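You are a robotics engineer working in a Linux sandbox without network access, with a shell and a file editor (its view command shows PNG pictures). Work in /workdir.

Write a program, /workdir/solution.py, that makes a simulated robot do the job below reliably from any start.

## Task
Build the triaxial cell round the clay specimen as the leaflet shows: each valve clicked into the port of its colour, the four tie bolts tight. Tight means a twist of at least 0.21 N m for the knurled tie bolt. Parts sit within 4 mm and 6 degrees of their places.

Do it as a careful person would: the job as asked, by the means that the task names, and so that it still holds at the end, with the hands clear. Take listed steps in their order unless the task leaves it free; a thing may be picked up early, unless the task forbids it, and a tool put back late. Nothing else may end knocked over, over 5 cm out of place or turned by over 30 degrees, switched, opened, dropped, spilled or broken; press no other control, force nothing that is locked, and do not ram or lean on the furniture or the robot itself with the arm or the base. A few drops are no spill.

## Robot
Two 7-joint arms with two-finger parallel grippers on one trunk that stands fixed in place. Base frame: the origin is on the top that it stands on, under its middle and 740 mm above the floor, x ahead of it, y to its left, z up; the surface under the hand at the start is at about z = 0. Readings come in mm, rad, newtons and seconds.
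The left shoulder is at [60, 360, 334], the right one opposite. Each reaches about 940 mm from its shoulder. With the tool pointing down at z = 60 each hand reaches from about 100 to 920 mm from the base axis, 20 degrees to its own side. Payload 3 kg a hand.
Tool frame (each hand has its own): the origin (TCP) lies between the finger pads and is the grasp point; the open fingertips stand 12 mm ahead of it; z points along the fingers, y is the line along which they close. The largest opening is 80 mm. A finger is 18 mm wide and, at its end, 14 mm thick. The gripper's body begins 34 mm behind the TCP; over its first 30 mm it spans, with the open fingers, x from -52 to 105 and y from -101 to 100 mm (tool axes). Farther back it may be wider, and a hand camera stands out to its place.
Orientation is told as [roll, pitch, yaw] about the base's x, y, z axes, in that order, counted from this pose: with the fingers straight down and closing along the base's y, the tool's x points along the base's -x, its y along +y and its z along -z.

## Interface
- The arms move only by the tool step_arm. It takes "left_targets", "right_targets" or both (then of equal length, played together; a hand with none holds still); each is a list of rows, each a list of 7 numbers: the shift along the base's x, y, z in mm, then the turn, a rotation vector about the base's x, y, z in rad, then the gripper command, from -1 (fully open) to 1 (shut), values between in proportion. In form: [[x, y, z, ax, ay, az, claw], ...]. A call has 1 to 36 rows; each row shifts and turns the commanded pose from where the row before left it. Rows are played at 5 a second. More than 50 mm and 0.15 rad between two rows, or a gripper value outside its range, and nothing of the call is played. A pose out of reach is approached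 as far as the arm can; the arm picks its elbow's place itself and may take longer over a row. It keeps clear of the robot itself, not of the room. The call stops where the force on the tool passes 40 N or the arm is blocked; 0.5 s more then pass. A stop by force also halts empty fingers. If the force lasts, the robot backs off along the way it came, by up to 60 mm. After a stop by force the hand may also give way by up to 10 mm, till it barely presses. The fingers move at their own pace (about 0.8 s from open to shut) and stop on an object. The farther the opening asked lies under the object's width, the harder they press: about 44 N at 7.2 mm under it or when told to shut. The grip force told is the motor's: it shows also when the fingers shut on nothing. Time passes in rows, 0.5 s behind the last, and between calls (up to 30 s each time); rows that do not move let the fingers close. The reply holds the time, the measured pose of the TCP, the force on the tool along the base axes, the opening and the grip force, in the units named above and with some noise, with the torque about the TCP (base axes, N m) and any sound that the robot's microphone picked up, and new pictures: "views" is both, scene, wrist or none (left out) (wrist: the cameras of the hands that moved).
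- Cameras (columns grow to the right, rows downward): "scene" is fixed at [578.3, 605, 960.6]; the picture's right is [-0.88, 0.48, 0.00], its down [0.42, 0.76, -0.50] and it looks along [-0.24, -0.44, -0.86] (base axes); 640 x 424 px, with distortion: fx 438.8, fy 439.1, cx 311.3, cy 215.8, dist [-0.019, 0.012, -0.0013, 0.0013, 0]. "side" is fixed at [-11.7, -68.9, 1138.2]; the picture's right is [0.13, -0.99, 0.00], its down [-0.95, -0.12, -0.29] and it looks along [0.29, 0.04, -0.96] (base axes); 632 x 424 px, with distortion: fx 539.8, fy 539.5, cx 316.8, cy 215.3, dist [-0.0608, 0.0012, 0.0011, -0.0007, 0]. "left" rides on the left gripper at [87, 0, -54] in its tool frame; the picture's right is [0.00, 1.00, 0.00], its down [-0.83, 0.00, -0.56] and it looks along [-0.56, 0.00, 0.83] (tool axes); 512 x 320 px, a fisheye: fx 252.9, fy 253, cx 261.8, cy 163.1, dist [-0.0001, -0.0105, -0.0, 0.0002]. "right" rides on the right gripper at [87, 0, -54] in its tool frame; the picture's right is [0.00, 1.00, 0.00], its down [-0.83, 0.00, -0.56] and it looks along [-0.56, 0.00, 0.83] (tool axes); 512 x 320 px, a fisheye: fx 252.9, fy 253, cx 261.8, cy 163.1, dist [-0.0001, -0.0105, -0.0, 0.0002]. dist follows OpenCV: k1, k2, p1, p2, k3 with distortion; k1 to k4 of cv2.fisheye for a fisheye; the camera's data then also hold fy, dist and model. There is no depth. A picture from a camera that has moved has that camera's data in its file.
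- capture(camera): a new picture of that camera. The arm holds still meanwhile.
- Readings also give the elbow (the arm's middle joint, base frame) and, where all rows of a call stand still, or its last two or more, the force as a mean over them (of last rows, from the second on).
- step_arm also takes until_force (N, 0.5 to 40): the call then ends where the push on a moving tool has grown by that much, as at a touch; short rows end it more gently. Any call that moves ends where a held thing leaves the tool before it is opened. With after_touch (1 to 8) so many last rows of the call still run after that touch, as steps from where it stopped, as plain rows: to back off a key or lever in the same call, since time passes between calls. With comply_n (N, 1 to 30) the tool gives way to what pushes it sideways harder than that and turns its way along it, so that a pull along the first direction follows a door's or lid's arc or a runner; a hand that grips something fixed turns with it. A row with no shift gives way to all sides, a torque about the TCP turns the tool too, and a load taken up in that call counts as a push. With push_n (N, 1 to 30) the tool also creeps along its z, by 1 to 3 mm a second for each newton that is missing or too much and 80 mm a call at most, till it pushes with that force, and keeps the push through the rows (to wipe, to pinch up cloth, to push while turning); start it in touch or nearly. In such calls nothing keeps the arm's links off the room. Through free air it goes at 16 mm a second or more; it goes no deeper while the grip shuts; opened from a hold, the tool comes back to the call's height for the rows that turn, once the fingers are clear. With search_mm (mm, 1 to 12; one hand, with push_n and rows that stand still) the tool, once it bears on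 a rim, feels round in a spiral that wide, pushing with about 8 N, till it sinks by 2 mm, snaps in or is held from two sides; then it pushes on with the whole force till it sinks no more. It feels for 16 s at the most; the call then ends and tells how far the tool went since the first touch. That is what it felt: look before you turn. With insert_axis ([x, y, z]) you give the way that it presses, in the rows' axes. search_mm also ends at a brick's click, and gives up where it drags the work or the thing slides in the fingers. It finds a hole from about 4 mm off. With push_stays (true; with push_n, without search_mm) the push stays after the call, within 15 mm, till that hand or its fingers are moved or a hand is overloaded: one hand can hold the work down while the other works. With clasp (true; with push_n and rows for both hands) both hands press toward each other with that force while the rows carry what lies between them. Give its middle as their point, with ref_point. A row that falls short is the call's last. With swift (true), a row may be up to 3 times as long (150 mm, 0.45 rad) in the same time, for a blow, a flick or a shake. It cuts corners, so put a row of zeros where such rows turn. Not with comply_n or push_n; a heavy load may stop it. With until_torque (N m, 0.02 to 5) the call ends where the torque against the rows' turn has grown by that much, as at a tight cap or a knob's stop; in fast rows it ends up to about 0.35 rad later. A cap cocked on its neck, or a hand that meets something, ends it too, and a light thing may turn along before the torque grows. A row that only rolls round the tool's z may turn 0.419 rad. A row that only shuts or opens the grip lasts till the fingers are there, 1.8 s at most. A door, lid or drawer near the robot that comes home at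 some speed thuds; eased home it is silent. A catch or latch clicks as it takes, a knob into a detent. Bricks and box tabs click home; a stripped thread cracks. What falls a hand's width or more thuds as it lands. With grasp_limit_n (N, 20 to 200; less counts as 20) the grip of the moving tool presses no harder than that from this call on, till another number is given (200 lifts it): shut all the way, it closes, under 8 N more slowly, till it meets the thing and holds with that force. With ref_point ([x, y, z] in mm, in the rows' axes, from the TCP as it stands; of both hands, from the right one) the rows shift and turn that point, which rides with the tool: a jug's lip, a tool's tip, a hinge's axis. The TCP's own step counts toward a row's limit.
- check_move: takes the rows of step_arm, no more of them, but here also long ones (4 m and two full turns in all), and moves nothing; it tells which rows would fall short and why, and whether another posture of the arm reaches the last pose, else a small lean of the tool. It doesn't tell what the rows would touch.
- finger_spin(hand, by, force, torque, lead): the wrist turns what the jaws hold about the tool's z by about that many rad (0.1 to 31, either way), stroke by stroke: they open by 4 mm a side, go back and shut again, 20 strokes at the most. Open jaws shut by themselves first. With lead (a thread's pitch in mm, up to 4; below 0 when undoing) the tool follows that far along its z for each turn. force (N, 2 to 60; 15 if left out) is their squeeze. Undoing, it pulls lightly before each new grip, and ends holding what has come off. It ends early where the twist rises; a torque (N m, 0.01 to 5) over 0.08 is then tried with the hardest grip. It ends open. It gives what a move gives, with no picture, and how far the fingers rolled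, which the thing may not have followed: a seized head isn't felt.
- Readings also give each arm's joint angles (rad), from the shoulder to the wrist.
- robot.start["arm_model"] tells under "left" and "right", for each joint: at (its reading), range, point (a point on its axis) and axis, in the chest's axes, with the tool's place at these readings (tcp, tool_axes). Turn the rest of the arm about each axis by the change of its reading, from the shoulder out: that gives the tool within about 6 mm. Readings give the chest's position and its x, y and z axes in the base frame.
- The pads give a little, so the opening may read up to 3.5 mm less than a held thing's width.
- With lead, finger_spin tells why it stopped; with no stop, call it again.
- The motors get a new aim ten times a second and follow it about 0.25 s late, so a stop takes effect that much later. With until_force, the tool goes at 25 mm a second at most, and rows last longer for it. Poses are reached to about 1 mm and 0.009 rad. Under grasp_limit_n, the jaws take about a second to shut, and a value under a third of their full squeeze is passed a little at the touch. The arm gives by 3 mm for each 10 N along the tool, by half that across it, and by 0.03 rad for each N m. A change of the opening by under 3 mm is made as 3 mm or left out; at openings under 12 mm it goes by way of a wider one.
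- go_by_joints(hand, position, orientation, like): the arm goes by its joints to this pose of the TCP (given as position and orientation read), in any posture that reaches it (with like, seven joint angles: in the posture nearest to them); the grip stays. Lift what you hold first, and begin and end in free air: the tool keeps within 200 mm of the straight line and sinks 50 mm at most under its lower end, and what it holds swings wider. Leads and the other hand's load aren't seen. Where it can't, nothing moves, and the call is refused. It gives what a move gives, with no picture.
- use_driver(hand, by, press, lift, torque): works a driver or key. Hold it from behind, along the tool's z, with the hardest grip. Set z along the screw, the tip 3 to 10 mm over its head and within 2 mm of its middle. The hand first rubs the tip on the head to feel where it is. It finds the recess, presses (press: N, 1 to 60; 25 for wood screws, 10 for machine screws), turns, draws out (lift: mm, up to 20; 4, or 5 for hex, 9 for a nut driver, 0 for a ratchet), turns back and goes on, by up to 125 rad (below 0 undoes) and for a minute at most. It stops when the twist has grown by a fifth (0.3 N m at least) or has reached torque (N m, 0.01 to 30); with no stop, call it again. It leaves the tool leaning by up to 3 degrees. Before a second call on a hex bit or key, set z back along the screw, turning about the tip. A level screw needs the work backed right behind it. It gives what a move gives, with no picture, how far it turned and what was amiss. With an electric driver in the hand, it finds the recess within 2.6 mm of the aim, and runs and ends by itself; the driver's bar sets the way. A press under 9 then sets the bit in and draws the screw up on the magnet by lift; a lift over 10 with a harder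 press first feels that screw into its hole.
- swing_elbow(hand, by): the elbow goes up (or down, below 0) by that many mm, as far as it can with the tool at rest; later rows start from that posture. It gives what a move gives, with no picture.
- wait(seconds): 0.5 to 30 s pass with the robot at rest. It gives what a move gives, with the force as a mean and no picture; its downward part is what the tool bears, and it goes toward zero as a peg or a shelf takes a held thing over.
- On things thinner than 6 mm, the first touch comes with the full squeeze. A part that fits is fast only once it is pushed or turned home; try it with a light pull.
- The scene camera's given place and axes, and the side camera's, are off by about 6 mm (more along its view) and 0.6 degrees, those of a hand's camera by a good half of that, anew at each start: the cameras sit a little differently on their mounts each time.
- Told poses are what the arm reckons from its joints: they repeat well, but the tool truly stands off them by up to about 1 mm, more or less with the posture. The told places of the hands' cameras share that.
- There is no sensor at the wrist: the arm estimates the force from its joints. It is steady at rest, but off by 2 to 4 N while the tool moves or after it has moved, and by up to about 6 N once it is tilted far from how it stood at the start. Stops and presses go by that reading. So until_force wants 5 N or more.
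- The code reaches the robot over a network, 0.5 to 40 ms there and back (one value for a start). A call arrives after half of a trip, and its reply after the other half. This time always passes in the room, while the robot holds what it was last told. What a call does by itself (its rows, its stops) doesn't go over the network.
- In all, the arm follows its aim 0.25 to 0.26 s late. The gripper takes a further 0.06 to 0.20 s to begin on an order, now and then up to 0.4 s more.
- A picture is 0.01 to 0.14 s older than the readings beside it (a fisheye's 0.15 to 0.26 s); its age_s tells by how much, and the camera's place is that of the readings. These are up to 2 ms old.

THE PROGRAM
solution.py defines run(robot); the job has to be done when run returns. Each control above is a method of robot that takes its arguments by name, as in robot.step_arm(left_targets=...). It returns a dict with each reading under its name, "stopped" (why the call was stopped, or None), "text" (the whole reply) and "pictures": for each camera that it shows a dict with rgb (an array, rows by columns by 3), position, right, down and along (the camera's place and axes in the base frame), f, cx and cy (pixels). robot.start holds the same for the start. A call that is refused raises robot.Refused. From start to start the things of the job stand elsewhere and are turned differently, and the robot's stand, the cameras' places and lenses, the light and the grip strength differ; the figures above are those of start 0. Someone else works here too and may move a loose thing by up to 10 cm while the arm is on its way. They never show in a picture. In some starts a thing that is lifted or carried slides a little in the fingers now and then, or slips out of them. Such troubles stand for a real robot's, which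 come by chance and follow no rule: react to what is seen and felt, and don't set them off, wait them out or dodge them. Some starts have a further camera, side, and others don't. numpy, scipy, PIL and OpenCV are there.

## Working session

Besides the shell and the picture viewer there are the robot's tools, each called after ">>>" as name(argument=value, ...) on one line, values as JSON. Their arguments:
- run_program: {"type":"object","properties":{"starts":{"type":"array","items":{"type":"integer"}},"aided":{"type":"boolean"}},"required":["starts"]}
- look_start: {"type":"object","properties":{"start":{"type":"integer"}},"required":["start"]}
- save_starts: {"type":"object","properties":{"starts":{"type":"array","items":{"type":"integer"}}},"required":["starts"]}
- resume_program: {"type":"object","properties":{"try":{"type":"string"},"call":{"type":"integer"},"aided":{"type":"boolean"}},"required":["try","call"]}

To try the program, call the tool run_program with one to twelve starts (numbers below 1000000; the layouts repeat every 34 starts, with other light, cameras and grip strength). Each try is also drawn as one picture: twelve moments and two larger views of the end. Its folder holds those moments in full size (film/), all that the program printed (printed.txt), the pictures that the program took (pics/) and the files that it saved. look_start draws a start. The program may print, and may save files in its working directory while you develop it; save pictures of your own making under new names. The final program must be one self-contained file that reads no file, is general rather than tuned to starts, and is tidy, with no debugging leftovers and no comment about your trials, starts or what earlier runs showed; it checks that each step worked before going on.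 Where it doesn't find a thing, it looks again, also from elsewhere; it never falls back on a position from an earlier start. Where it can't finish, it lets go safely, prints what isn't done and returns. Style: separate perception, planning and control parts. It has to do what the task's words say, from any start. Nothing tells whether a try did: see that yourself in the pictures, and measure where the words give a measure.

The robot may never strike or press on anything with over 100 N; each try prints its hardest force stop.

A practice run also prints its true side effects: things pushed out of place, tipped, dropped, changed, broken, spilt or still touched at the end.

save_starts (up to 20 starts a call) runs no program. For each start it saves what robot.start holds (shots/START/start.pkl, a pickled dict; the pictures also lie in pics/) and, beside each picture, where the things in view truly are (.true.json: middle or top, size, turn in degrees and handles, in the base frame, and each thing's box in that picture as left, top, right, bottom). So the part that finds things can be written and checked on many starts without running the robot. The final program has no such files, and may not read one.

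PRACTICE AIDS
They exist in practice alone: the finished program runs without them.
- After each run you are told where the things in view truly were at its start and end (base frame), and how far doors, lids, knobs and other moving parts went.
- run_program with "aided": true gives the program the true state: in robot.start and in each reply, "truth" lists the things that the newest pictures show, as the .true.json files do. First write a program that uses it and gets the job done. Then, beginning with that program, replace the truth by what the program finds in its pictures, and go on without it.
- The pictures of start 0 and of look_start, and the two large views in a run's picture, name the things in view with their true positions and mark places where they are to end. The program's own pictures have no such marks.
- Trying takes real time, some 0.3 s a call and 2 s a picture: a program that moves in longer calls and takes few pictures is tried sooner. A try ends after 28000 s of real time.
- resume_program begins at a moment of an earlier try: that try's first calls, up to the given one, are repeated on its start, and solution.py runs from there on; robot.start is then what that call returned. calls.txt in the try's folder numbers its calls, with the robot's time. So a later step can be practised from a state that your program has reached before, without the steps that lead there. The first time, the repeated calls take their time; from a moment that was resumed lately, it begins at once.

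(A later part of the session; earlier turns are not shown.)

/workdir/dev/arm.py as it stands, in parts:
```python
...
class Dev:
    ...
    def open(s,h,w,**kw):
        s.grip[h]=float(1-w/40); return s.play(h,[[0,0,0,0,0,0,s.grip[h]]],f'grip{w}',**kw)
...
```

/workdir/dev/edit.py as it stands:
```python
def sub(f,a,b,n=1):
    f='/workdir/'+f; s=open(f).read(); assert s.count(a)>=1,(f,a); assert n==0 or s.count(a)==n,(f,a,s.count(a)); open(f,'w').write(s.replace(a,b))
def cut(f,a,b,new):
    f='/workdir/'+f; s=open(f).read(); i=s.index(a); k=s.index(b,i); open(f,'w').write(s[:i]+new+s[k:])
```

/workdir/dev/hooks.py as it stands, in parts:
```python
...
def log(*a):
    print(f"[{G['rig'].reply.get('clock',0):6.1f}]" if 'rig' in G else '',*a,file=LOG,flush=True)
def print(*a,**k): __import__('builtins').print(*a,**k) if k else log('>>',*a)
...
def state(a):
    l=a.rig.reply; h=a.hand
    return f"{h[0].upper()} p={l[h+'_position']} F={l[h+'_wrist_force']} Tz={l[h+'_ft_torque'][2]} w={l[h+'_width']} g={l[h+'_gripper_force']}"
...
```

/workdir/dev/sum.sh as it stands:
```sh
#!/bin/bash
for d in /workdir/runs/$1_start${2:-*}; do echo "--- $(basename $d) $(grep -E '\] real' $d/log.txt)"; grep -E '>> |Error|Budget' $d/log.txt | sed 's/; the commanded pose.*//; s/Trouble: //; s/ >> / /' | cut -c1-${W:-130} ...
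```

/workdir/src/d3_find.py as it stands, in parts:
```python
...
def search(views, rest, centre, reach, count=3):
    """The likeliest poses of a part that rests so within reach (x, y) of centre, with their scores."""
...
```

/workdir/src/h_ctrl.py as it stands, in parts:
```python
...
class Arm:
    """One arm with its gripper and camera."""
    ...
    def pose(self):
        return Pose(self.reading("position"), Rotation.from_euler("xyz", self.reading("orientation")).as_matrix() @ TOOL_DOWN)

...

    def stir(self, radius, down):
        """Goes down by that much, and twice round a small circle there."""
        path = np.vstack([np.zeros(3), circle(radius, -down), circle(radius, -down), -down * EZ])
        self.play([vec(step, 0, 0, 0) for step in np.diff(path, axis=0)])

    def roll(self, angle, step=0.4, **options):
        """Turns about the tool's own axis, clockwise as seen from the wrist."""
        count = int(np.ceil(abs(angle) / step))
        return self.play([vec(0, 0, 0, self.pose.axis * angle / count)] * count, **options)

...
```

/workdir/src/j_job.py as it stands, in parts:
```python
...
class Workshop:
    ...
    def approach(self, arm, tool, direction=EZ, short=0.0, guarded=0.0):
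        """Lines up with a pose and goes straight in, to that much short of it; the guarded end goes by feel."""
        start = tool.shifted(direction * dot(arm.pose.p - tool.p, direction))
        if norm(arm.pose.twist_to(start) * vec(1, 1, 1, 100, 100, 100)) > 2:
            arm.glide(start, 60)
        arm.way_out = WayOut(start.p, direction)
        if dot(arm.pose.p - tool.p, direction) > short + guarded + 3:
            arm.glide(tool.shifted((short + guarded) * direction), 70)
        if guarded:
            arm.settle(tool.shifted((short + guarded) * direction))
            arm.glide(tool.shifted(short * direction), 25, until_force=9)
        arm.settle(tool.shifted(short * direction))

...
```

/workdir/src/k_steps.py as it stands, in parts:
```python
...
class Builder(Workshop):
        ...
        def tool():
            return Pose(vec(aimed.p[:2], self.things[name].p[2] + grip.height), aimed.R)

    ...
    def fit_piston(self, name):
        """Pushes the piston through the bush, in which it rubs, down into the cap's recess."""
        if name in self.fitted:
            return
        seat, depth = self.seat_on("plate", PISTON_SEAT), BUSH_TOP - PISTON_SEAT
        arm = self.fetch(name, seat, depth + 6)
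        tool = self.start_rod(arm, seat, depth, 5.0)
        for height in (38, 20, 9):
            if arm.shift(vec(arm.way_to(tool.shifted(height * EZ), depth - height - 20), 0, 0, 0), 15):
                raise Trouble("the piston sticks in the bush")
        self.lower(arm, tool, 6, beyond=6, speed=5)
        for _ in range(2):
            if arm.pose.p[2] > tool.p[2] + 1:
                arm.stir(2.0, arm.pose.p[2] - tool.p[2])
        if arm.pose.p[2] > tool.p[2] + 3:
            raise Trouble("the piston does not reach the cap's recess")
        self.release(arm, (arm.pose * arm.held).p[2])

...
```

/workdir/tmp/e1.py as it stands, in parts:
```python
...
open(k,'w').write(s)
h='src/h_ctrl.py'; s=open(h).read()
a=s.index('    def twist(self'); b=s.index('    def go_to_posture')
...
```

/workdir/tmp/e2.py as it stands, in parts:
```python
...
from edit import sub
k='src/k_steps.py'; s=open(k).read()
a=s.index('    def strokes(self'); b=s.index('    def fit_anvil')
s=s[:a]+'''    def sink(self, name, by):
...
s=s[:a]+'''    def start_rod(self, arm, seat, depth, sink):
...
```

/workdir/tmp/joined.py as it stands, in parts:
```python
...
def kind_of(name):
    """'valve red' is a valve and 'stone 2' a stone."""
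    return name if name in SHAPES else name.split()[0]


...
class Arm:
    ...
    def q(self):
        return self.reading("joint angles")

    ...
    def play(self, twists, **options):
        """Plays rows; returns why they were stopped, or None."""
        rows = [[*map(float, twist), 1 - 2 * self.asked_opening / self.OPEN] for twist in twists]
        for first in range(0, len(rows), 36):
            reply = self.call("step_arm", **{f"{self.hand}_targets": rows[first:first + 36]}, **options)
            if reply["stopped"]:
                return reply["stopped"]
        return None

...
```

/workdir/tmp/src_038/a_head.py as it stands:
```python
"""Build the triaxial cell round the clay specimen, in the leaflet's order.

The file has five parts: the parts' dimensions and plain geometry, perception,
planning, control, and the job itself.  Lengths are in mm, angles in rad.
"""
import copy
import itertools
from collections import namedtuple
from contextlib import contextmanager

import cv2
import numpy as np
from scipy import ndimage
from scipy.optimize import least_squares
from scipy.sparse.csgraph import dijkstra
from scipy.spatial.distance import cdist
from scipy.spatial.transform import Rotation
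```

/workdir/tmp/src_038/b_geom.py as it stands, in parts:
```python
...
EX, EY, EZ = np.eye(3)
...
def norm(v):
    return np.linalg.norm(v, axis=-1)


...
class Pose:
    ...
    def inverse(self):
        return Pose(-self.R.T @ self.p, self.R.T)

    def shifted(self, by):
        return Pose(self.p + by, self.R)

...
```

```bash
cd /workdir && for d in runs/038_start{0,25,7} runs/036_start2{1,2}; do echo $d; awk '/== stack cap/{f=1} /== stack chamber/{f=0} f' $d/log.txt | grep -v "grasp_limit\|reach_for" | sed 's/step_arm //; s/until_force/uf/; s/  */ /g' | cut -c1-190; done; sed -n 1,191p src/d3_find.py | grep -n "def measure_held" -A22
```

```text
runs/038_start0
[1008.3] == stack cap
[1020.0] around cap #98 q0.87 n138 moved [-0.1 -0.4 0. ] err [ 1.1 0.4 -0.5] tilt 0.0/0
[1023.1] {'uf': 9} L p=[485.6, 466.2, 15.6] F=[-0.8, -1.3, 0.6] Tz=0.17 w=52.1 g=0.0 
[1032.1] held cap #99 q0.89 n132 moved [-0.24 -0.04 7.23 -0. -0.27 0. ] err [ 1.5 -0.8 0.4] tilt 0.3/0 before err [ 1.3 -0.7 7.6] tilt 0.0/0
[1032.1] around base #99 q0.79 n267 moved [ 1. -0.4 0. ] err [ 1.6 -0.9 -0. ] tilt 0.0/0 yaw -0.1
[1036.3] held cap #100 q0.86 n132 moved [ 0.28 -0.04 -0.08 -0. 0.03 0. ] err [ 0.7 -0.7 -0.1] tilt 0.3/0 before err [ 0.9 -0.8 -0.1] tilt 0.3/0
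[1036.3] around base #100 q0.81 n269 moved [-0.1 0.1 0. ] err [ 1.4 -0.8 -0. ] tilt 0.0/0 yaw -0.1
[1037.5] {'uf': 6} L p=[289.4, 39.3, 159.4] F=[-0.8, -0.9, 0.4] Tz=0.06 w=36.7 g=25.0 
[1037.5] lower short 0.3 end off [ 0.3 -0.4 0.3] end [289.7 39. 136.6]
[1041.0] {'uf': 6.0} L p=[289.5, 39.3, 155.8] F=[-1.0, -0.5, 3.2] Tz=0.07 w=36.7 g=25.1 
[1041.0] lower short 0.2 end off [ 0.4 -0.3 0.2] end [289.8 39.1 133. ]
[1043.8] around base #101 q0.79 n265 moved [0.1 0. 0. ] err [ 1.5 -0.8 -0. ] tilt 0.0/0 yaw -0.0
[1043.8] around cap #101 q0.75 n171 moved [ 0.7 -0. 0. ] err [ 0.7 -0.9 0.3] tilt 0.0/0
[1043.8] inspect cap ok
runs/038_start25
[ 777.5] == stack cap
[ 784.7] around cap #87 q0.79 n134 moved [-0.8 -0. 0. ] err [-0.5 0.6 -0.5] tilt 0.0/0
[ 789.9] {'uf': 9} R p=[350.2, 226.6, 16.4] F=[3.6, -0.1, 1.8] Tz=0.07 w=51.7 g=0.1 
[ 797.7] held cap #88 q0.79 n121 moved [-1.65 0.1 -0.12 0.01 -1.22 0. ] err [-0.9 -0.9 -1.1] tilt 1.2/0 before err [ 0.3 -0.1 -1.2] tilt 0.1/0
[ 797.7] around base #88 q0.85 n257 moved [0.3 0.1 0. ] err [ 0.8 -0. -0. ] tilt 0.0/0 yaw -0.4
[ 800.4] held cap #89 q0.76 n121 moved [ 0.15 -0.01 -0.09 0.01 0.06 0. ] err [-1.9 -0.1 -0.2] tilt 0.2/1 before err [-2. -0.2 -0.3] tilt 0.2/1
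[ 800.4] around base #89 q0.84 n271 moved [-0.5 0.2 0. ] err [ 0.2 0.2 -0. ] tilt 0.0/0 yaw -0.3
[ 801.8] {'uf': 6} R p=[376.1, -132.9, 152.3] F=[1.7, -0.7, 1.5] Tz=0.02 w=38.0 g=25.5 
[ 801.8] lower short -0.2 end off [-0. 0.6 -0.2] end [ 375.1 -133.5 136.1]
[ 803.8] {'uf': 6.0} R p=[376.5, -133.7, 148.6] F=[0.4, -0.3, 3.9] Tz=0.07 w=38.0 g=24.9 
[ 803.8] lower short -0.4 end off [ 0.3 -0.2 -0.4] end [ 375.5 -134.3 132.4]
[ 806.9] around base #90 q0.82 n260 moved [ 0.3 -0.4 0. ] err [ 0.5 -0.1 -0. ] tilt 0.0/0 yaw -0.4
[ 806.9] around cap #90 q0.90 n165 moved [1.3 1. 0. ] err [0. 0.3 0.3] tilt 0.0/0
[ 806.9] inspect cap ok
runs/038_start7
[ 837.3] == stack cap
[ 844.5] around cap #87 q0.74 n138 moved [ 0. -1.3 0. ] err [-0.2 0.9 -0.5] tilt 0.0/0
[ 847.6] {'uf': 9} L p=[431.4, 556.7, 17.2] F=[-1.4, -0.5, -1.3] Tz=0.19 w=52.3 g=0.1 
[ 857.5] held cap #88 q0.72 n126 moved [-0.79 -0.21 -0.01 0.01 0.12 -0. ] err [ 0.4 -0.7 -0.5] tilt 0.3/0 before err [ 0.2 0.1 -0.5] tilt 0.2/0
[ 857.5] around base #88 q0.88 n269 moved [-0. 0.2 0. ] err [-0.1 1.1 0. ] tilt 0.0/0 yaw 0.3
[ 859.6] held cap #89 q0.80 n125 moved [ 0.11 0.12 0.02 -0.02 -0.83 -0. ] err [ 0.1 -0.2 0.2] tilt 0.7/0 before err [ 0.1 -0.5 0.2] tilt 0.3/0
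[ 859.6] around base #89 q0.83 n277 moved [-0.1 -0.4 0. ] err [-0.2 0.7 0. ] tilt 0.0/0 yaw 0.2
[ 860.8] {'uf': 6} L p=[430.8, 164.9, 151.6] F=[-1.0, -1.3, -1.4] Tz=0.05 w=37.4 g=27.2 
[ 860.8] lower short -0.3 end off [-0.1 0.1 -0.3] end [431.1 164.3 136. ]
[ 864.7] {'uf': 6.0} L p=[431.3, 164.6, 148.5] F=[-0.2, -1.3, -1.2] Tz=-0.01 w=37.4 g=27.1 @ 4 (left hand): touch
[ 864.7] lower short 0.1 end off [ 0.3 -0.1 0.1] end [431.4 164.1 132.9]
[ 867.7] around base #90 q0.86 n270 moved [0.1 0.5 0. ] err [-0.1 1.2 0. ] tilt 0.0/0 yaw 0.3
[ 867.7] around cap #90 q0.77 n174 moved [-1.1 0.2 0. ] err [-0.6 -0.2 0.3] tilt 0.0/0
[ 867.7] inspect cap ok
runs/036_start21
[ 659.2] == stack cap
[ 659.2] best_for_either right cost 0.2 own 0.0
[ 659.2] best_for_either ('cap', 'right cost 0.2 own 0.0')
[ 659.2] best_for_either right cost 0.2 own 0.0
[ 659.2] best_for_either ('cap', 'right cost 0.2 own 0.0')
[ 664.8] around cap #72 q0.78 n135 moved [-1.5 -0.8 0. ] err [ 0.4 0.9 -0.5] tilt 0.0/0
[ 670.1] {'uf': 9} R p=[473.4, -80.3, 15.7] F=[-1.2, -1.6, 0.4] Tz=0.22 w=52.3 g=0.1 
[ 677.0] held cap #73 q0.79 n117 moved [-1.41 0.03 -0.07 0. 0.02 0. ] err [-0.5 -1.1 -0.6] tilt 0.3/0 before err [ 0.2 0.1 -0.7] tilt 0.3/0
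[ 677.0] around base #73 q0.97 n239 moved [-0.2 0.1 0. ] err [ 0.1 1.1 -0. ] tilt 0.0/0 yaw 0.4
[ 680.5] held cap #74 q0.87 n117 moved [ 0.23 -0.11 -0.07 -0.05 0.92 0. ] err [-0.4 -0.3 -0.1] tilt 1.1/0 before err [-0.3 -0.4 -0.2] tilt 0.4/0
[ 680.5] around base #74 q0.95 n243 moved [-0.2 -0.1 0. ] err [-0.1 1. -0. ] tilt 0.0/0 yaw 0.4
[ 681.7] {'uf': 6} R p=[294.4, 65.0, 151.6] F=[0.7, -1.0, -2.9] Tz=0.08 w=37.1 g=26.9 
[ 681.7] lower short -0.2 end off [-0.2 0.3 -0.3] end [293.7 64.1 136. ]
[ 684.5] {'uf': 6.0} R p=[295.0, 65.3, 148.4] F=[0.2, -0.9, 2.6] Tz=-0.04 w=37.1 g=27.1 
[ 684.5] lower short 0.1 end off [0.3 0.4 0.1] end [294.2 64.3 132.9]
[ 687.9] around base #75 q0.97 n236 moved [ 0.2 -0.1 0. ] err [ 0.1 1. -0. ] tilt 0.0/0 yaw 0.4
[ 687.9] around cap #75 q0.81 n169 moved [ 0.3 -0.2 0. ] err [-0.3 -0. 0.3] tilt 0.0/0
[ 687.9] inspect cap ok
runs/036_start22
[ 727.2] == stack cap
[ 727.2] best_for_either right cost 0.5 own 0.0
[ 727.2] best_for_either ('cap', 'right cost 0.5 own 0.0')
[ 727.2] best_for_either right cost 0.5 own 0.0
[ 727.2] best_for_either ('cap', 'right cost 0.5 own 0.0')
[ 733.2] around cap #76 q0.80 n135 moved [0.2 0.8 0. ] err [ 0.4 -0.1 -0.5] tilt 0.0/0
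[ 738.5] {'uf': 9} R p=[412.3, 321.6, 15.9] F=[1.9, -1.9, 1.3] Tz=0.32 w=52.2 g=0.1 
[ 746.5] held cap #77 q0.89 n118 moved [-0.84 -0.12 -0.05 0.01 -0.07 0. ] err [-0.1 -0.7 -0.3] tilt 0.2/0 before err [ 0.8 -0.8 -0.4] tilt 0.1/0
[ 746.5] around base #77 q0.91 n257 moved [-0.1 -0. 0. ] err [ 0.3 -0.3 -0. ] tilt 0.0/0 yaw -0.2
[ 748.5] held cap #78 q0.88 n118 moved [ 0.07 -0.06 -0.03 -0. 0.12 0. ] err [-0.3 0.2 -0.1] tilt 0.1/0 before err [-0.3 0.2 -0.1] tilt 0.2/0
[ 748.5] around base #78 q0.93 n260 moved [0.2 0.5 0. ] err [ 0.6 0.1 -0. ] tilt 0.0/0 yaw -0.2
[ 749.8] {'uf': 6} R p=[340.3, 143.2, 152.0] F=[-0.9, -2.0, 0.7] Tz=0.31 w=37.2 g=27.1 
[ 749.8] lower short -0.1 end off [-0.7 -0.2 -0.1] end [339.6 143.4 136.2]
[ 753.3] {'uf': 6.0} R p=[341.7, 143.3, 148.8] F=[1.2, -0.8, 3.3] Tz=0.21 w=37.2 g=27.2 
[ 753.3] lower short 0.2 end off [ 0.7 -0.1 0.2] end [341. 143.5 133. ]
[ 756.4] around base #79 q0.92 n254 moved [-0.3 -0.2 0. ] err [ 0.3 -0.1 -0. ] tilt 0.0/0 yaw -0.2
[ 756.4] around cap #79 q0.89 n166 moved [0.2 0.2 0. ] err [-0.1 -0.5 0.3] tilt 0.0/0
[ 756.4] inspect cap ok
150:def measure_held(view, name, held):
151-    """A part's pose in the hand that took the picture, where it may have slid or swung."""
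152-    tool = view.tool
153-    # How a long rod hangs does not show well, and is left to be felt.
154-    hangs = kind_of(name) in ("bolt", "piston") and held.axis[2] < -0.9
155-    turns = vec(0.003, 0 if hangs else 0.1, 0.1 if name == "plate" else 0.003)
156-    best = measure([view], name, tool * held, vec(0.15 if hangs else 1, 0.3, 0.15, turns), tool)
157-    doubtful = best.quality < look_of(name).least + 0.1 or norm(best.pose.p - tool(held.p)) > 2.5
158-    for x, z, swing in itertools.product((0, -4, 4), (0, 4, 8, 12, -4), (0, -0.15, 0.15)) if doubtful and not hangs else ():
159-        fit = measure([view], name, tool * Pose([x, 0, z], turn(EY * swing)) * held, vec(3, 0.3, 4, turns), tool, 6)
160-        if fit.quality > best.quality + 0.03 and fit.seen > 0.95 * best.seen:
161-            best = fit
162-    return best._replace(pose=tool.inverse() * best.pose)
163-
164-
165-def calibrate(views, base):
166-    """Corrects a hand camera's mount by pictures of the base from several sides."""
167-    eye = views[0].eye
168-    spread = vec(4, 4, 4, 0.006, 0.006, 0.006, 20, 20, 0.3)
169-    x = vec(Pose().twist_to(eye.correction), 0, 0, 0)
170-
171-    def posed(x):
172-        return Pose().nudged(x[:6]), base.nudged(vec(x[6:8], 0, 0, 0, x[8]))
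```

```bash
cd /workdir && cat > dev/t_heldb.py <<'E'
import re,glob,sys,numpy as np,collections
np.set_printoptions(precision=2,suppress=True,linewidth=200)
K=['valve','ring','stone','specimen','cap','chamber','plate','anvil']
print(' '*16+' '.join(f'{k:>12}' for k in K))
for d in sorted(sum([glob.glob('/workdir/runs/'+p) for p in sys.argv[1:]],[])):
    D=collections.defaultdict(list); fresh=False;hand=None
    for l in open(d+'/log.txt'):
        m=re.search(r'reach_for .* (left|right) cost',l)
        if m: fresh=True; hand=m[1][0]
        m=re.search(r'held (\w+)[^#]*#\d+ q([\d.]+) n\d+ moved \[([^\]]*)\]',l)
        if m and fresh:
            v=np.array(m[3].split(),float); fresh=False
            if abs(v[2])<1.5: D[m[1]].append((hand,v[0],v[4]))
    if D: print(d[14:].ljust(14),' '.join(f"{'/'.join(f'{h}{x:+.1f}' for h,x,_ in D[k][:2]):>12}" for k in K))
E
python3 dev/t_heldb.py '03[68]_*'; sed -n 1,40p src/g_moves.py
```

```text
                       valve         ring        stone     specimen          cap      chamber        plate        anvil
038_start0      r-0.0/l-1.2               r-1.0/r-0.5        r-1.2                     l+0.1        l-0.8        r+0.2
038_start12     r-0.6/l-0.3        l-1.3  r-0.7/r-1.1        r-0.7        l-0.2        l-0.8                     l-1.1
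038_start24     l+0.0/l-0.9        l-0.3  l-0.6/l-0.5        r-0.7        r-1.2                     l+0.5        l-0.4
038_start25     r-0.1/l-1.2        r-0.9  r-0.7/r-0.7        r-0.7        r-1.6        r+0.6        l+0.2        l-1.7
038_start4      l-0.4/r-0.7        l-0.7  l-0.3/r+0.5        r-1.2        r-0.9        l-0.2        r+0.3             
038_start7      r-1.9/l+0.1        l+0.3  l-0.3/l-1.9        r+0.2        l-0.8        l+0.5        l-0.1             
# ============================================================================
# Planning: where a hand may go to look, to grasp and to put down
# ============================================================================

YAWS = np.radians(np.arange(-180, 180, 15))
FINE_YAWS = np.radians(np.arange(-180, 180, 10))
SURVEY_POINTS = [(470, 60), (130, 110), (250, 260), (480, 290), (480, 540), (230, 550)]
# Postures in which an arm points away from the table, with its broad shoulder turned either way.
PARKING = np.array([[-0.5, -0.48, -0.5, 2.24, -0.23, 1.33, 0.1], [-1.9, -0.02, 0.0, 2.0, 0.0, 1.25, 0.0]])
# How far a hand can tilt either way with its fingertips on the table.
LOW_TILTS = (-0.45, 0.8)


def standing(cost, pose):
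    return Option(cost, [pose, pose], None)


def parking_posture(chain, now, point):
    """The posture that leaves the other hand most room above a point; of two that leave enough, the nearer."""
    links = chain.spheres(PARKING, np.zeros((0, 4)))[:, chain.link_of == 0]
    room = np.minimum(norm((links - point)[..., :2]).min(-1), 175)
    return PARKING[np.argmax(room - norm(PARKING - now))]


def viewing_options(eye, point, distance, yaw=0.0, insist=0.3):
    """Tool poses that aim the hand's camera at a point, best of all from straight above."""
    options = []
    for turned, tilt, farther in itertools.product(YAWS[::2], (0.6, 0.45, 0.3), (0, 50, 120)):
        sight = Pose.tool(point, yaw + turned, tilt).R @ eye.mount([0, 0, distance + farther])
        cost = 3 * (0.6 - tilt) + insist * abs(turned) + farther / 200
        options.append(standing(cost, Pose.tool(point - sight, yaw + turned, tilt)))
    return options


def hovering_options(point, height, yaw):
    """Upright tool poses straight above a point, near that height and yaw."""
    return [standing(4 * abs(turned) + higher / 30, Pose.tool(vec(point[:2], height + higher), yaw + turned))
            for turned in (0, 0.3, -0.3, 0.6, -0.6) for higher in (0, 30, 60, 100, 150)]
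```

```bash
cd /workdir && cat dev/edit.py && python3 - <<'E'
import sys; sys.path.insert(0,'dev')
from edit import *
sub('src/d3_find.py','''    return best._replace(pose=tool.inverse() * best.pose)
''','''    seen = tool.inverse() * best.pose
    # From so near, a slight shift toward the camera is more likely an error in the camera's own place.
    if kind_of(name) in ("stone", "specimen", "cap") and abs(seen.p[0] - held.p[0]) < 2.2:
        seen = seen.shifted((held.p[0] - seen.p[0]) * EX)
    return best._replace(pose=seen)
''')
sub('src/k_steps.py','''        for _ in range(2):
            if arm.pose.p[2] > tool.p[2] + 1:
                arm.stir(2.0, arm.pose.p[2] - tool.p[2])
''','')
cut('src/h_ctrl.py','    def stir(','    def roll(','')
E
cat >> dev/hooks.py <<'E'
# watch the stack and the base
W={}
_call5=Arm.call
def _call6(s,control,**k):
    r=_call5(s,control,**k); T=r.get('truth') or []
    b=[t for t in T if t['name']=='cell base']; c=[t for t in T if t['name']=='specimen top cap' and 138<t['centre'][2]<148]
    if b and c:
        b,c=b[0],c[0]; y=np.radians(b['yaw']); ax=np.array(b['centre'][:2])+24*np.array([-np.sin(y),np.cos(y)])
        now=dict(cap=np.array(c['centre'][:2])-ax,yaw=c['yaw']-b['yaw'],base=ax,byaw=b['yaw'],tilt=(b['tilt'],c['tilt']),t=r['clock'])
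        if not W or norm(now['cap']-W['cap'])>1.45 or abs((now['yaw']-W['yaw']+180)%360-180)>2.5 or norm(ax-W['base'])>1.45 or abs(now['byaw']-W['byaw'])>1.5 or now['tilt']!=W['tilt']:
            rows=k.get(s.hand+'_targets'); log('!! stack',{a:np.round(x,1).tolist() for a,x in now.items() if a!='t'},'last seen',W.get('seen'),control,rows and np.sum(rows,0)[:6].round(2),'by',' < '.join(f.name for f in traceback.extract_stack()[::-1][1:9] if f.name not in('g','play','shift')),state(s)); W.update(now)
        W['seen']=r['clock']
    return r
Arm.call=_call6
E
grep -n "circle(" src/*.py | head; grep -n "^EX\|EX," src/b_geom.py src/a_head.py | head -3; ./build.sh dev/hooks.py tmp/x.py
```

```text
def sub(f,a,b,n=1):
    f='/workdir/'+f; s=open(f).read(); assert s.count(a)>=1,(f,a); assert n==0 or s.count(a)==n,(f,a,s.count(a)); open(f,'w').write(s.replace(a,b))
def cut(f,a,b,new):
    f='/workdir/'+f; s=open(f).read(); i=s.index(a); k=s.index(b,i); open(f,'w').write(s[:i]+new+s[k:])
src/b_geom.py:103:def circle(radius, z=0.0, count=12):
src/d1_view.py:78:                outlines.append((norm(towards), centre + circle(1.1 * radius)[:, :2] @ np.array(across(unit(towards)))))
src/d2_looks.py:23:        spokes = circle(1, 0, int(np.clip(2 * np.pi * radius / spacing, 10, 120)))
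src/d2_looks.py:90:    upended = on_its_head("valve", [(colour, circle(8.5, 36, 8)), ("yellow", circle(6, 13, 6)), (beside[0], circle(22, 40, 8))])
src/d2_looks.py:112:    clues = [(colour, p + circle(10, 0, 6)) for colour, p in zip(COLOURS, PORTS)]
src/d2_looks.py:120:    clues = [("blue", circle(38, PLATE_FACE, 8)), ("not blue", circle(8, 40, 4)),
src/d2_looks.py:126:    ring = [("red", circle(43, 3, 16)), ("not red", circle(31, 3, 8)), edge_clue([(46.5, 3), (39.5, 3)])]
src/d2_looks.py:127:    stone = [("cream", circle(12, 6, 6)), ("not cream", circle(28, 6, 8)), edge_clue([(19, 6.4)], spacing=5)]
src/d2_looks.py:128:    specimen = [("brown", circle(12, 70, 6)), ("brown", circle(12, 8, 6)), edge_clue([(19, 76)], spacing=5)]
src/d2_looks.py:129:    cap = [edge_clue([(19, 21)], spacing=6), edge_clue([(8.85, 21)], spacing=4), ("grey", circle(13, 21, 6))]
src/b_geom.py:5:EX, EY, EZ = np.eye(3)
src/b_geom.py:47:    first = unit(np.cross(EY if abs(axis[1]) < 0.9 else EX, axis))
2868 solution.py
```

>>> run_program(starts=[1,2,3,5,6,8,11,13], aided=true)

```text
start 1: the program ran to its end; ended at 856 s after 587 calls; force stops 0; side effects: none; picture: runs/057_start1/film.png
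truly, at the start (base frame, mm): cell base middle [405.0, 182.0, 22.0], turned 5.0 degrees; porous stone middle [255.0, 380.0, 20.0], turned -90.0 degrees; porous stone middle [255.0, 310.0, 20.0], turned -90.0 degrees; clay specimen middle [216.0, 586.0, 38.0], turned -108.0 degrees; specimen top cap middle [223.0, 132.0, 11.0], turned -169.0 degrees; seal ring middle [255.0, 475.0, 20.0], turned -90.0 degrees; clear chamber middle [471.0, 467.0, 70.0], turned -9.0 degrees; top plate middle [370.0, -3.0, 23.0], turned -78.0 degrees; loading piston middle [319.0, -148.0, 64.0], turned -90.0 degrees; piston anvil middle [302.0, -270.0, 11.0], turned 90.0 degrees; red valve middle [153.0, 126.0, 9.0], turned 64.0 degrees; blue valve middle [167.0, 295.0, 9.0], turned 114.0 degrees; green valve middle [231.0, -169.0, 9.0], turned -79.0 degrees; yellow valve middle [188.0, -111.0, 9.0], turned -132.0 degrees; knurled tie bolt middle [369.0, -148.0, 102.0], turned -90.0 degrees; knurled tie bolt middle [419.0, -148.0, 102.0], turned -90.0 degrees
truly, at the end (base frame, mm): cell base middle [405.0, 182.0, 22.0], turned 5.0 degrees; porous stone middle [255.0, 380.0, 20.0], turned -90.0 degrees; porous stone middle [255.0, 310.0, 20.0], turned -90.0 degrees; clay specimen middle [216.0, 586.0, 38.0], turned -108.0 degrees; specimen top cap middle [223.0, 132.0, 11.0], turned -169.0 degrees; seal ring middle [255.0, 475.0, 20.0], turned -90.0 degrees; clear chamber middle [471.0, 467.0, 70.0], turned -9.0 degrees; top plate middle [370.0, -3.0, 23.0], turned -78.0 degrees; loading piston middle [319.0, -148.0, 64.0], turned -90.0 degrees; piston anvil middle [302.0, -270.0, 11.0], turned 90.0 degrees; red valve middle [354.0, 110.0, 35.0], turned -165.0 degrees; blue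 valve middle [392.0, 113.0, 36.0], turned -74.0 degrees; green valve middle [430.0, 116.0, 35.0], turned -108.0 degrees; yellow valve middle [63.0, -25.0, 9.0], turned 20.0 degrees; knurled tie bolt middle [369.0, -148.0, 102.0], turned -90.0 degrees; knurled tie bolt middle [419.0, -148.0, 102.0], turned -90.0 degrees

start 2: the program ran to its end; ended at 1525 s after 1117 calls; force stops 0; side effects: none; picture: runs/057_start2/film.png
truly, at the start (base frame, mm): cell base middle [331.0, 38.0, 22.0], turned -89.0 degrees; porous stone middle [206.0, 259.0, 20.0], turned -98.0 degrees; porous stone middle [196.0, 190.0, 20.0], turned -98.0 degrees; clay specimen middle [360.0, 388.0, 38.0], turned 140.0 degrees; specimen top cap middle [409.0, 174.0, 11.0], turned 46.0 degrees; seal ring middle [219.0, 353.0, 20.0], turned -98.0 degrees; clear chamber middle [428.0, 276.0, 70.0], turned -2.0 degrees; top plate middle [390.0, -138.0, 23.0], turned -85.0 degrees; loading piston middle [316.0, -396.0, 64.0], turned -86.0 degrees; piston anvil middle [421.0, -291.0, 11.0], turned -123.0 degrees; red valve middle [180.0, 7.0, 9.0], turned -126.0 degrees; blue valve middle [489.0, -2.0, 9.0], turned -41.0 degrees; green valve middle [505.0, -257.0, 9.0], turned -57.0 degrees; yellow valve middle [489.0, -160.0, 9.0], turned 171.0 degrees; knurled tie bolt middle [366.0, -393.0, 102.0], turned -86.0 degrees; knurled tie bolt middle [415.0, -390.0, 102.0], turned -86.0 degrees
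truly, at the end (base frame, mm): cell base middle [331.0, 38.0, 22.0], turned -89.0 degrees; porous stone middle [355.0, 39.0, 130.0], turned 142.0 degrees; porous stone middle [355.0, 38.0, 47.0], turned -158.0 degrees; clay specimen middle [355.0, 38.0, 88.0], turned 51.0 degrees; specimen top cap middle [354.0, 40.0, 143.0], turned -14.0 degrees; seal ring middle [355.0, 38.0, 25.0], turned 39.0 degrees; clear chamber middle [515.0, 518.0, 46.0], turned 93.0 degrees; top plate middle [390.0, -138.0, 23.0], turned -85.0 degrees; loading piston middle [316.0, -396.0, 64.0], turned -86.0 degrees; piston anvil middle [421.0, -291.0, 11.0], turned -123.0 degrees; red valve middle [262.0, 94.0, 35.0], turned -134.0 degrees; blue valve middle [263.0, 56.0, 35.0], turned -69.0 degrees; green valve middle [263.0, 18.0, 35.0], turned -150.0 degrees; yellow valve middle [264.0, -20.0, 35.0], turned -72.0 degrees; knurled tie bolt middle [366.0, -393.0, 102.0], turned -86.0 degrees; knurled tie bolt middle [415.0, -390.0, 102.0], turned -86.0 degrees

start 3: the program ran to its end; ended at 1760 s after 1286 calls; force stops 0; side effects: none; picture: runs/057_start3/film.png
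truly, at the start (base frame, mm): cell base middle [368.0, -62.0, 22.0], turned -89.0 degrees; porous stone middle [174.0, 141.0, 20.0], turned -72.0 degrees; porous stone middle [196.0, 75.0, 20.0], turned -72.0 degrees; clay specimen middle [342.0, 148.0, 38.0], turned 25.0 degrees; specimen top cap middle [312.0, 264.0, 11.0], turned -68.0 degrees; seal ring middle [144.0, 232.0, 20.0], turned -72.0 degrees; clear chamber middle [519.0, 271.0, 70.0], turned 5.0 degrees; top plate middle [389.0, -233.0, 23.0], turned -107.0 degrees; loading piston middle [317.0, -465.0, 64.0], turned -77.0 degrees; piston anvil middle [593.0, -321.0, 11.0], turned 19.0 degrees; red valve middle [398.0, -351.0, 9.0], turned -95.0 degrees; blue valve middle [158.0, -250.0, 9.0], turned 112.0 degrees; green valve middle [483.0, -207.0, 9.0], turned 64.0 degrees; yellow valve middle [201.0, -76.0, 9.0], turned -176.0 degrees; knurled tie bolt middle [365.0, -454.0, 102.0], turned -77.0 degrees; knurled tie bolt middle [414.0, -442.0, 102.0], turned -77.0 degrees
truly, at the end (base frame, mm): cell base middle [364.0, -62.0, 22.0], turned -91.0 degrees; porous stone middle [389.0, -62.0, 47.0], turned -119.0 degrees; clay specimen middle [389.0, -62.0, 88.0], turned 8.0 degrees; seal ring middle [388.0, -63.0, 24.0], turned -40.0 degrees; clear chamber middle [387.0, -63.0, 97.0], turned 21.0 degrees; top plate middle [387.0, -62.0, 184.0], turned -91.0 degrees; loading piston middle [388.0, -63.0, 206.0], turned -17.0 degrees; piston anvil middle [388.0, -63.0, 262.0], turned 125.0 degrees; red valve middle [297.0, -4.0, 35.0], turned -160.0 degrees; blue valve middle [296.0, -42.0, 36.0], turned 146.0 degrees; green valve middle [296.0, -80.0, 35.0], turned 102.0 degrees; yellow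 valve middle [295.0, -118.0, 35.0], turned 163.0 degrees; knurled tie bolt middle [345.0, -18.0, 107.0], turned -84.0 degrees; knurled tie bolt middle [433.0, -19.0, 107.0], turned -8.0 degrees; knurled tie bolt middle [432.0, -107.0, 107.0], turned 52.0 degrees; knurled tie bolt middle [344.0, -106.0, 107.0], turned -102.0 degrees

start 5: the program ran to its end; ended at 1964 s after 1416 calls; force stops 1, the hardest at 40 N; side effects: none; picture: runs/057_start5/film.png
truly, at the start (base frame, mm): cell base middle [314.0, 40.0, 22.0], turned -95.0 degrees; porous stone middle [263.0, 315.0, 20.0], turned -81.0 degrees; porous stone middle [274.0, 246.0, 20.0], turned -81.0 degrees; clay specimen middle [141.0, 85.0, 38.0], turned -120.0 degrees; specimen top cap middle [548.0, 409.0, 11.0], turned 173.0 degrees; seal ring middle [249.0, 409.0, 20.0], turned -81.0 degrees; clear chamber middle [452.0, 335.0, 70.0], turned 107.0 degrees; top plate middle [430.0, -163.0, 23.0], turned 0.0 degrees; loading piston middle [238.0, -354.0, 64.0], turned -85.0 degrees; piston anvil middle [339.0, -109.0, 11.0], turned -30.0 degrees; red valve middle [212.0, -201.0, 9.0], turned 135.0 degrees; blue valve middle [496.0, 7.0, 9.0], turned 101.0 degrees; green valve middle [295.0, -166.0, 9.0], turned 25.0 degrees; yellow valve middle [165.0, -284.0, 9.0], turned -166.0 degrees; knurled tie bolt middle [288.0, -350.0, 102.0], turned -85.0 degrees; knurled tie bolt middle [338.0, -346.0, 102.0], turned -85.0 degrees
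truly, at the end (base frame, mm): cell base middle [311.0, 39.0, 22.0], turned -97.0 degrees; porous stone middle [334.0, 35.0, 130.0], turned 52.0 degrees; porous stone middle [334.0, 35.0, 47.0], turned -98.0 degrees; clay specimen middle [335.0, 35.0, 88.0], turned -152.0 degrees; seal ring middle [335.0, 36.0, 24.0], turned -37.0 degrees; clear chamber middle [335.0, 35.0, 97.0], turned 77.0 degrees; top plate middle [335.0, 35.0, 184.0], turned -7.0 degrees; loading piston middle [238.0, -354.0, 64.0], turned -78.0 degrees; piston anvil middle [339.0, -109.0, 11.0], turned -30.0 degrees; red valve middle [251.0, 104.0, 35.0], turned -47.0 degrees; blue valve middle [246.0, 66.0, 35.0], turned 163.0 degrees; green valve middle [242.0, 28.0, 36.0], turned -151.0 degrees; yellow valve middle [237.0, -10.0, 35.0], turned 103.0 degrees; knurled tie bolt middle [384.0, 74.0, 107.0], turned -130.0 degrees; knurled tie bolt middle [374.0, -13.0, 107.0], turned -75.0 degrees; knurled tie bolt middle [286.0, -2.0, 107.0], turned -104.0 degrees

start 6: the program ran to its end; ended at 419 s after 276 calls; force stops 0; side effects: wj red valve is still touched; picture: runs/057_start6/film.png
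truly, at the start (base frame, mm): cell base middle [295.0, 110.0, 22.0], turned 88.0 degrees; porous stone middle [278.0, 365.0, 20.0], turned -84.0 degrees; porous stone middle [286.0, 295.0, 20.0], turned -84.0 degrees; clay specimen middle [140.0, 267.0, 38.0], turned 75.0 degrees; specimen top cap middle [464.0, 459.0, 11.0], turned -76.0 degrees; seal ring middle [269.0, 459.0, 20.0], turned -84.0 degrees; clear chamber middle [431.0, 279.0, 70.0], turned -149.0 degrees; top plate middle [386.0, -78.0, 23.0], turned 175.0 degrees; loading piston middle [329.0, -319.0, 64.0], turned -67.0 degrees; piston anvil middle [471.0, 36.0, 11.0], turned 10.0 degrees; red valve middle [232.0, -209.0, 9.0], turned -109.0 degrees; blue valve middle [487.0, 133.0, 9.0], turned -110.0 degrees; green valve middle [147.0, -60.0, 9.0], turned 165.0 degrees; yellow valve middle [486.0, -127.0, 9.0], turned 71.0 degrees; knurled tie bolt middle [375.0, -300.0, 102.0], turned -67.0 degrees; knurled tie bolt middle [421.0, -281.0, 102.0], turned -67.0 degrees
truly, at the end (base frame, mm): cell base middle [295.0, 110.0, 22.0], turned 88.0 degrees; porous stone middle [278.0, 365.0, 20.0], turned -84.0 degrees; porous stone middle [286.0, 295.0, 20.0], turned -84.0 degrees; clay specimen middle [140.0, 267.0, 38.0], turned 75.0 degrees; specimen top cap middle [464.0, 459.0, 11.0], turned -76.0 degrees; seal ring middle [269.0, 459.0, 20.0], turned -84.0 degrees; clear chamber middle [431.0, 279.0, 70.0], turned -149.0 degrees; top plate middle [386.0, -78.0, 23.0], turned 175.0 degrees; loading piston middle [329.0, -319.0, 64.0], turned -67.0 degrees; piston anvil middle [471.0, 36.0, 11.0], turned 10.0 degrees; red valve middle [232.0, -209.0, 69.0], turned -109.0 degrees; blue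 valve middle [363.0, 88.0, 35.0], turned 165.0 degrees; green valve middle [147.0, -60.0, 9.0], turned 165.0 degrees; yellow valve middle [365.0, 164.0, 35.0], turned 180.0 degrees; knurled tie bolt middle [375.0, -300.0, 102.0], turned -67.0 degrees; knurled tie bolt middle [421.0, -281.0, 102.0], turned -67.0 degrees

start 8: the program ran to its end; ended at 592 s after 394 calls; force stops 0; side effects: none; picture: runs/057_start8/film.png
truly, at the start (base frame, mm): cell base middle [337.0, -152.0, 22.0], turned 10.0 degrees; porous stone middle [186.0, 96.0, 20.0], turned -106.0 degrees; porous stone middle [167.0, 28.0, 20.0], turned -106.0 degrees; clay specimen middle [478.0, -49.0, 38.0], turned 78.0 degrees; specimen top cap middle [324.0, 9.0, 11.0], turned -120.0 degrees; seal ring middle [212.0, 187.0, 20.0], turned -106.0 degrees; clear chamber middle [435.0, 183.0, 70.0], turned -12.0 degrees; top plate middle [435.0, -341.0, 23.0], turned 97.0 degrees; loading piston middle [251.0, -513.0, 64.0], turned -91.0 degrees; piston anvil middle [272.0, -615.0, 11.0], turned 156.0 degrees; red valve middle [304.0, -454.0, 9.0], turned -99.0 degrees; blue valve middle [192.0, -150.0, 9.0], turned -169.0 degrees; green valve middle [181.0, -214.0, 9.0], turned -166.0 degrees; yellow valve middle [319.0, -389.0, 9.0], turned -6.0 degrees; knurled tie bolt middle [301.0, -514.0, 102.0], turned -91.0 degrees; knurled tie bolt middle [351.0, -514.0, 102.0], turned -91.0 degrees
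truly, at the end (base frame, mm): cell base middle [337.0, -152.0, 22.0], turned 10.0 degrees; porous stone middle [186.0, 96.0, 20.0], turned -106.0 degrees; porous stone middle [167.0, 28.0, 20.0], turned -106.0 degrees; clay specimen middle [478.0, -49.0, 38.0], turned 78.0 degrees; specimen top cap middle [324.0, 9.0, 11.0], turned -120.0 degrees; seal ring middle [212.0, 187.0, 20.0], turned -106.0 degrees; clear chamber middle [435.0, 183.0, 70.0], turned -12.0 degrees; top plate middle [435.0, -341.0, 23.0], turned 97.0 degrees; loading piston middle [251.0, -513.0, 64.0], turned -91.0 degrees; piston anvil middle [272.0, -615.0, 11.0], turned 156.0 degrees; red valve middle [292.0, -228.0, 35.0], turned -112.0 degrees; blue valve middle [330.0, -222.0, 35.0], turned 105.0 degrees; green valve middle [367.0, -216.0, 35.0], turned 140.0 degrees; yellow valve middle [404.0, -209.0, 35.0], turned 165.0 degrees; knurled tie bolt middle [301.0, -514.0, 102.0], turned -91.0 degrees; knurled tie bolt middle [351.0, -514.0, 102.0], turned -91.0 degrees

start 11: the program ran to its end; ended at 1906 s after 1385 calls; force stops 2, the hardest at 83 N; side effects: none; picture: runs/057_start11/film.png
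truly, at the start (base frame, mm): cell base middle [400.0, 132.0, 22.0], turned -17.0 degrees; porous stone middle [360.0, 383.0, 20.0], turned -91.0 degrees; porous stone middle [359.0, 313.0, 20.0], turned -91.0 degrees; clay specimen middle [181.0, 545.0, 38.0], turned 116.0 degrees; specimen top cap middle [478.0, 315.0, 11.0], turned 35.0 degrees; seal ring middle [361.0, 478.0, 20.0], turned -91.0 degrees; clear chamber middle [507.0, 542.0, 70.0], turned 65.0 degrees; top plate middle [380.0, -71.0, 23.0], turned 24.0 degrees; loading piston middle [231.0, -220.0, 64.0], turned -86.0 degrees; piston anvil middle [345.0, -332.0, 11.0], turned -88.0 degrees; red valve middle [498.0, -36.0, 9.0], turned -172.0 degrees; blue valve middle [146.0, -165.0, 9.0], turned -158.0 degrees; green valve middle [218.0, 180.0, 9.0], turned -78.0 degrees; yellow valve middle [447.0, -282.0, 9.0], turned -68.0 degrees; knurled tie bolt middle [281.0, -216.0, 102.0], turned -86.0 degrees; knurled tie bolt middle [331.0, -213.0, 102.0], turned -86.0 degrees
truly, at the end (base frame, mm): cell base middle [397.0, 129.0, 22.0], turned -20.0 degrees; porous stone middle [405.0, 151.0, 47.0], turned -93.0 degrees; clay specimen middle [405.0, 150.0, 88.0], turned -170.0 degrees; seal ring middle [405.0, 151.0, 24.0], turned -137.0 degrees; clear chamber middle [406.0, 150.0, 97.0], turned -11.0 degrees; top plate middle [405.0, 151.0, 184.0], turned 70.0 degrees; loading piston middle [405.0, 151.0, 206.0], turned -27.0 degrees; piston anvil middle [404.0, 151.0, 263.0], turned -58.0 degrees; red valve middle [320.0, 84.0, 35.0], turned -155.0 degrees; blue valve middle [356.0, 71.0, 35.0], turned 177.0 degrees; green valve middle [392.0, 58.0, 35.0], turned 178.0 degrees; yellow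 valve middle [428.0, 45.0, 35.0], turned 178.0 degrees; knurled tie bolt middle [432.0, 95.0, 107.0], turned -108.0 degrees; knurled tie bolt middle [379.0, 208.0, 107.0], turned -62.0 degrees; knurled tie bolt middle [349.0, 125.0, 107.0], turned -113.0 degrees; knurled tie bolt middle [462.0, 178.0, 107.0], turned 105.0 degrees

start 13: the program ran to its end; ended at 1789 s after 1286 calls; force stops 0; side effects: none; picture: runs/057_start13/film.png
truly, at the start (base frame, mm): cell base middle [310.0, 121.0, 22.0], turned -94.0 degrees; porous stone middle [311.0, 381.0, 20.0], turned -66.0 degrees; porous stone middle [340.0, 317.0, 20.0], turned -66.0 degrees; clay specimen middle [163.0, 208.0, 38.0], turned 99.0 degrees; specimen top cap middle [448.0, 303.0, 11.0], turned -99.0 degrees; seal ring middle [273.0, 468.0, 20.0], turned -66.0 degrees; clear chamber middle [487.0, 404.0, 70.0], turned 73.0 degrees; top plate middle [373.0, -62.0, 23.0], turned -26.0 degrees; loading piston middle [244.0, -255.0, 64.0], turned -89.0 degrees; piston anvil middle [423.0, -348.0, 11.0], turned -126.0 degrees; red valve middle [262.0, -326.0, 9.0], turned -33.0 degrees; blue valve middle [176.0, 61.0, 9.0], turned 175.0 degrees; green valve middle [463.0, -186.0, 9.0], turned 9.0 degrees; yellow valve middle [488.0, -93.0, 9.0], turned -45.0 degrees; knurled tie bolt middle [294.0, -254.0, 102.0], turned -89.0 degrees; knurled tie bolt middle [344.0, -253.0, 102.0], turned -89.0 degrees
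truly, at the end (base frame, mm): cell base middle [309.0, 123.0, 22.0], turned -95.0 degrees; clay specimen middle [332.0, 120.0, 88.0], turned -7.0 degrees; seal ring middle [332.0, 120.0, 24.0], turned 37.0 degrees; clear chamber middle [332.0, 121.0, 97.0], turned 55.0 degrees; top plate middle [333.0, 120.0, 184.0], turned -6.0 degrees; loading piston middle [333.0, 121.0, 206.0], turned -44.0 degrees; piston anvil middle [334.0, 120.0, 262.0], turned -21.0 degrees; red valve middle [246.0, 186.0, 35.0], turned -46.0 degrees; blue valve middle [243.0, 148.0, 35.0], turned 73.0 degrees; green valve middle [239.0, 110.0, 35.0], turned 120.0 degrees; yellow valve middle [236.0, 72.0, 35.0], turned -136.0 degrees; knurled tie bolt middle [381.0, 160.0, 107.0], turned -61.0 degrees; knurled tie bolt middle [372.0, 72.0, 107.0], turned -74.0 degrees; knurled tie bolt middle [285.0, 81.0, 107.0], turned -94.0 degrees; knurled tie bolt middle [293.0, 168.0, 107.0], turned 32.0 degrees
```

```bash
cd /workdir && N=22 W=170 dev/sum.sh 057
```

```text
--- 057_start1 [ 855.5] real 1091 cpu 201
[ 312.1] the left arm was stopped on its way: stopped (left hand): the held thing left the tool
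[ 432.2] no hand has room at the valve yellow.
[ 435.1] no hand has room at the valve yellow.
[ 467.9] the right arm was stopped on its way: stopped (right hand): the held thing left the tool
[ 834.3] no hand has room at the valve yellow.
[ 836.8] no hand has room at the valve yellow.
[ 839.3] no hand has room at the valve yellow.
[ 841.8] no hand has room at the valve yellow.
[ 844.3] no hand has room at the valve yellow.
[ 846.8] no hand has room at the valve yellow.
[ 849.3] Stopped: no hand has room at the valve yellow. Not done: valves, ring, stone 1, specimen, stone 2, cap, chamber, plate, bolt 1, bolt 2, bolt 3, bolt 4, tightenin
--- 057_start11 [1906.0] real 2696 cpu 231
[ 514.1] no hand has room at the valve yellow.
[ 731.4] the left hand was stopped: stopped in row 4 (left hand): the held thing left the tool
[ 848.9] the stone 2 does not go down to its seat.
[ 862.2] the stone 2 does not go down to its seat.
[1898.3] The cell is built.
--- 057_start13 [1788.8] real 2636 cpu 212
[1781.4] The cell is built.
--- 057_start2 [1524.7] real 1633 cpu 265
[ 510.2] the right hand was stopped: stopped in row 4 (right hand): the held thing left the tool
[ 581.8] the right arm was stopped on its way: stopped (right hand): the held thing left the tool
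[ 891.3] the left hand was stopped: stopped in row 5 (left hand): the held thing left the tool
[1012.2] the chamber is not to be found.
[1140.3] the chamber is not to be found.
[1262.0] the chamber is not to be found.
[1386.8] the chamber is not to be found.
[1512.6] the chamber is not to be found.
[1512.6] Stopped: the chamber is not to be found. Not done: chamber, plate, bolt 1, bolt 2, bolt 3, bolt 4, tightening, piston, anvil
--- 057_start3 [1760.1] real 2619 cpu 207
[ 901.5] the right hand was stopped: stopped in row 5 (right hand): the held thing left the tool
[1753.1] The cell is built.
--- 057_start5 [1963.8] real 2760 cpu 245
[1884.1] the left hand was stopped: stopped in row 4 (left hand): the held thing left the tool
[1942.4] no hand has room at the piston.
[1950.9] no hand has room at the piston.
[1953.3] no hand has room at the piston.
[1955.7] no hand has room at the piston.
[1958.2] no hand has room at the piston.
[1958.2] Stopped: no hand has room at the piston. Not done: piston, anvil
--- 057_start6 [ 418.6] real 691 cpu 129
[ 364.1] the right arm does not take the planned posture.
[ 372.8] the right arm does not take the planned posture.
[ 381.4] the right arm does not take the planned posture.
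[ 389.7] Stopped: the right arm does not take the planned posture. Not done: valves, ring, stone 1, specimen, stone 2, cap, chamber, plate, bolt 1, bolt 2, bolt 3, bolt 4
[ 398.0] the right arm does not take the planned posture.
[ 408.3] the right arm does not take the planned posture.
[ 418.6] the right arm does not take the planned posture.
[ 418.6] The arms could not be taken back to their places of rest.
--- 057_start8 [ 592.0] real 877 cpu 163
[ 533.0] the left arm does not take the planned posture.
[ 544.2] the left arm does not take the planned posture.
[ 555.1] the left arm does not take the planned posture.
[ 566.0] the left arm does not take the planned posture.
[ 576.8] the left arm does not take the planned posture.
[ 587.6] the left arm does not take the planned posture.
[ 587.6] Stopped: the left arm does not take the planned posture. Not done: ring, stone 1, specimen, stone 2, cap, chamber, plate, bolt 1, bolt 2, bolt 3, bolt 4, tighten
```

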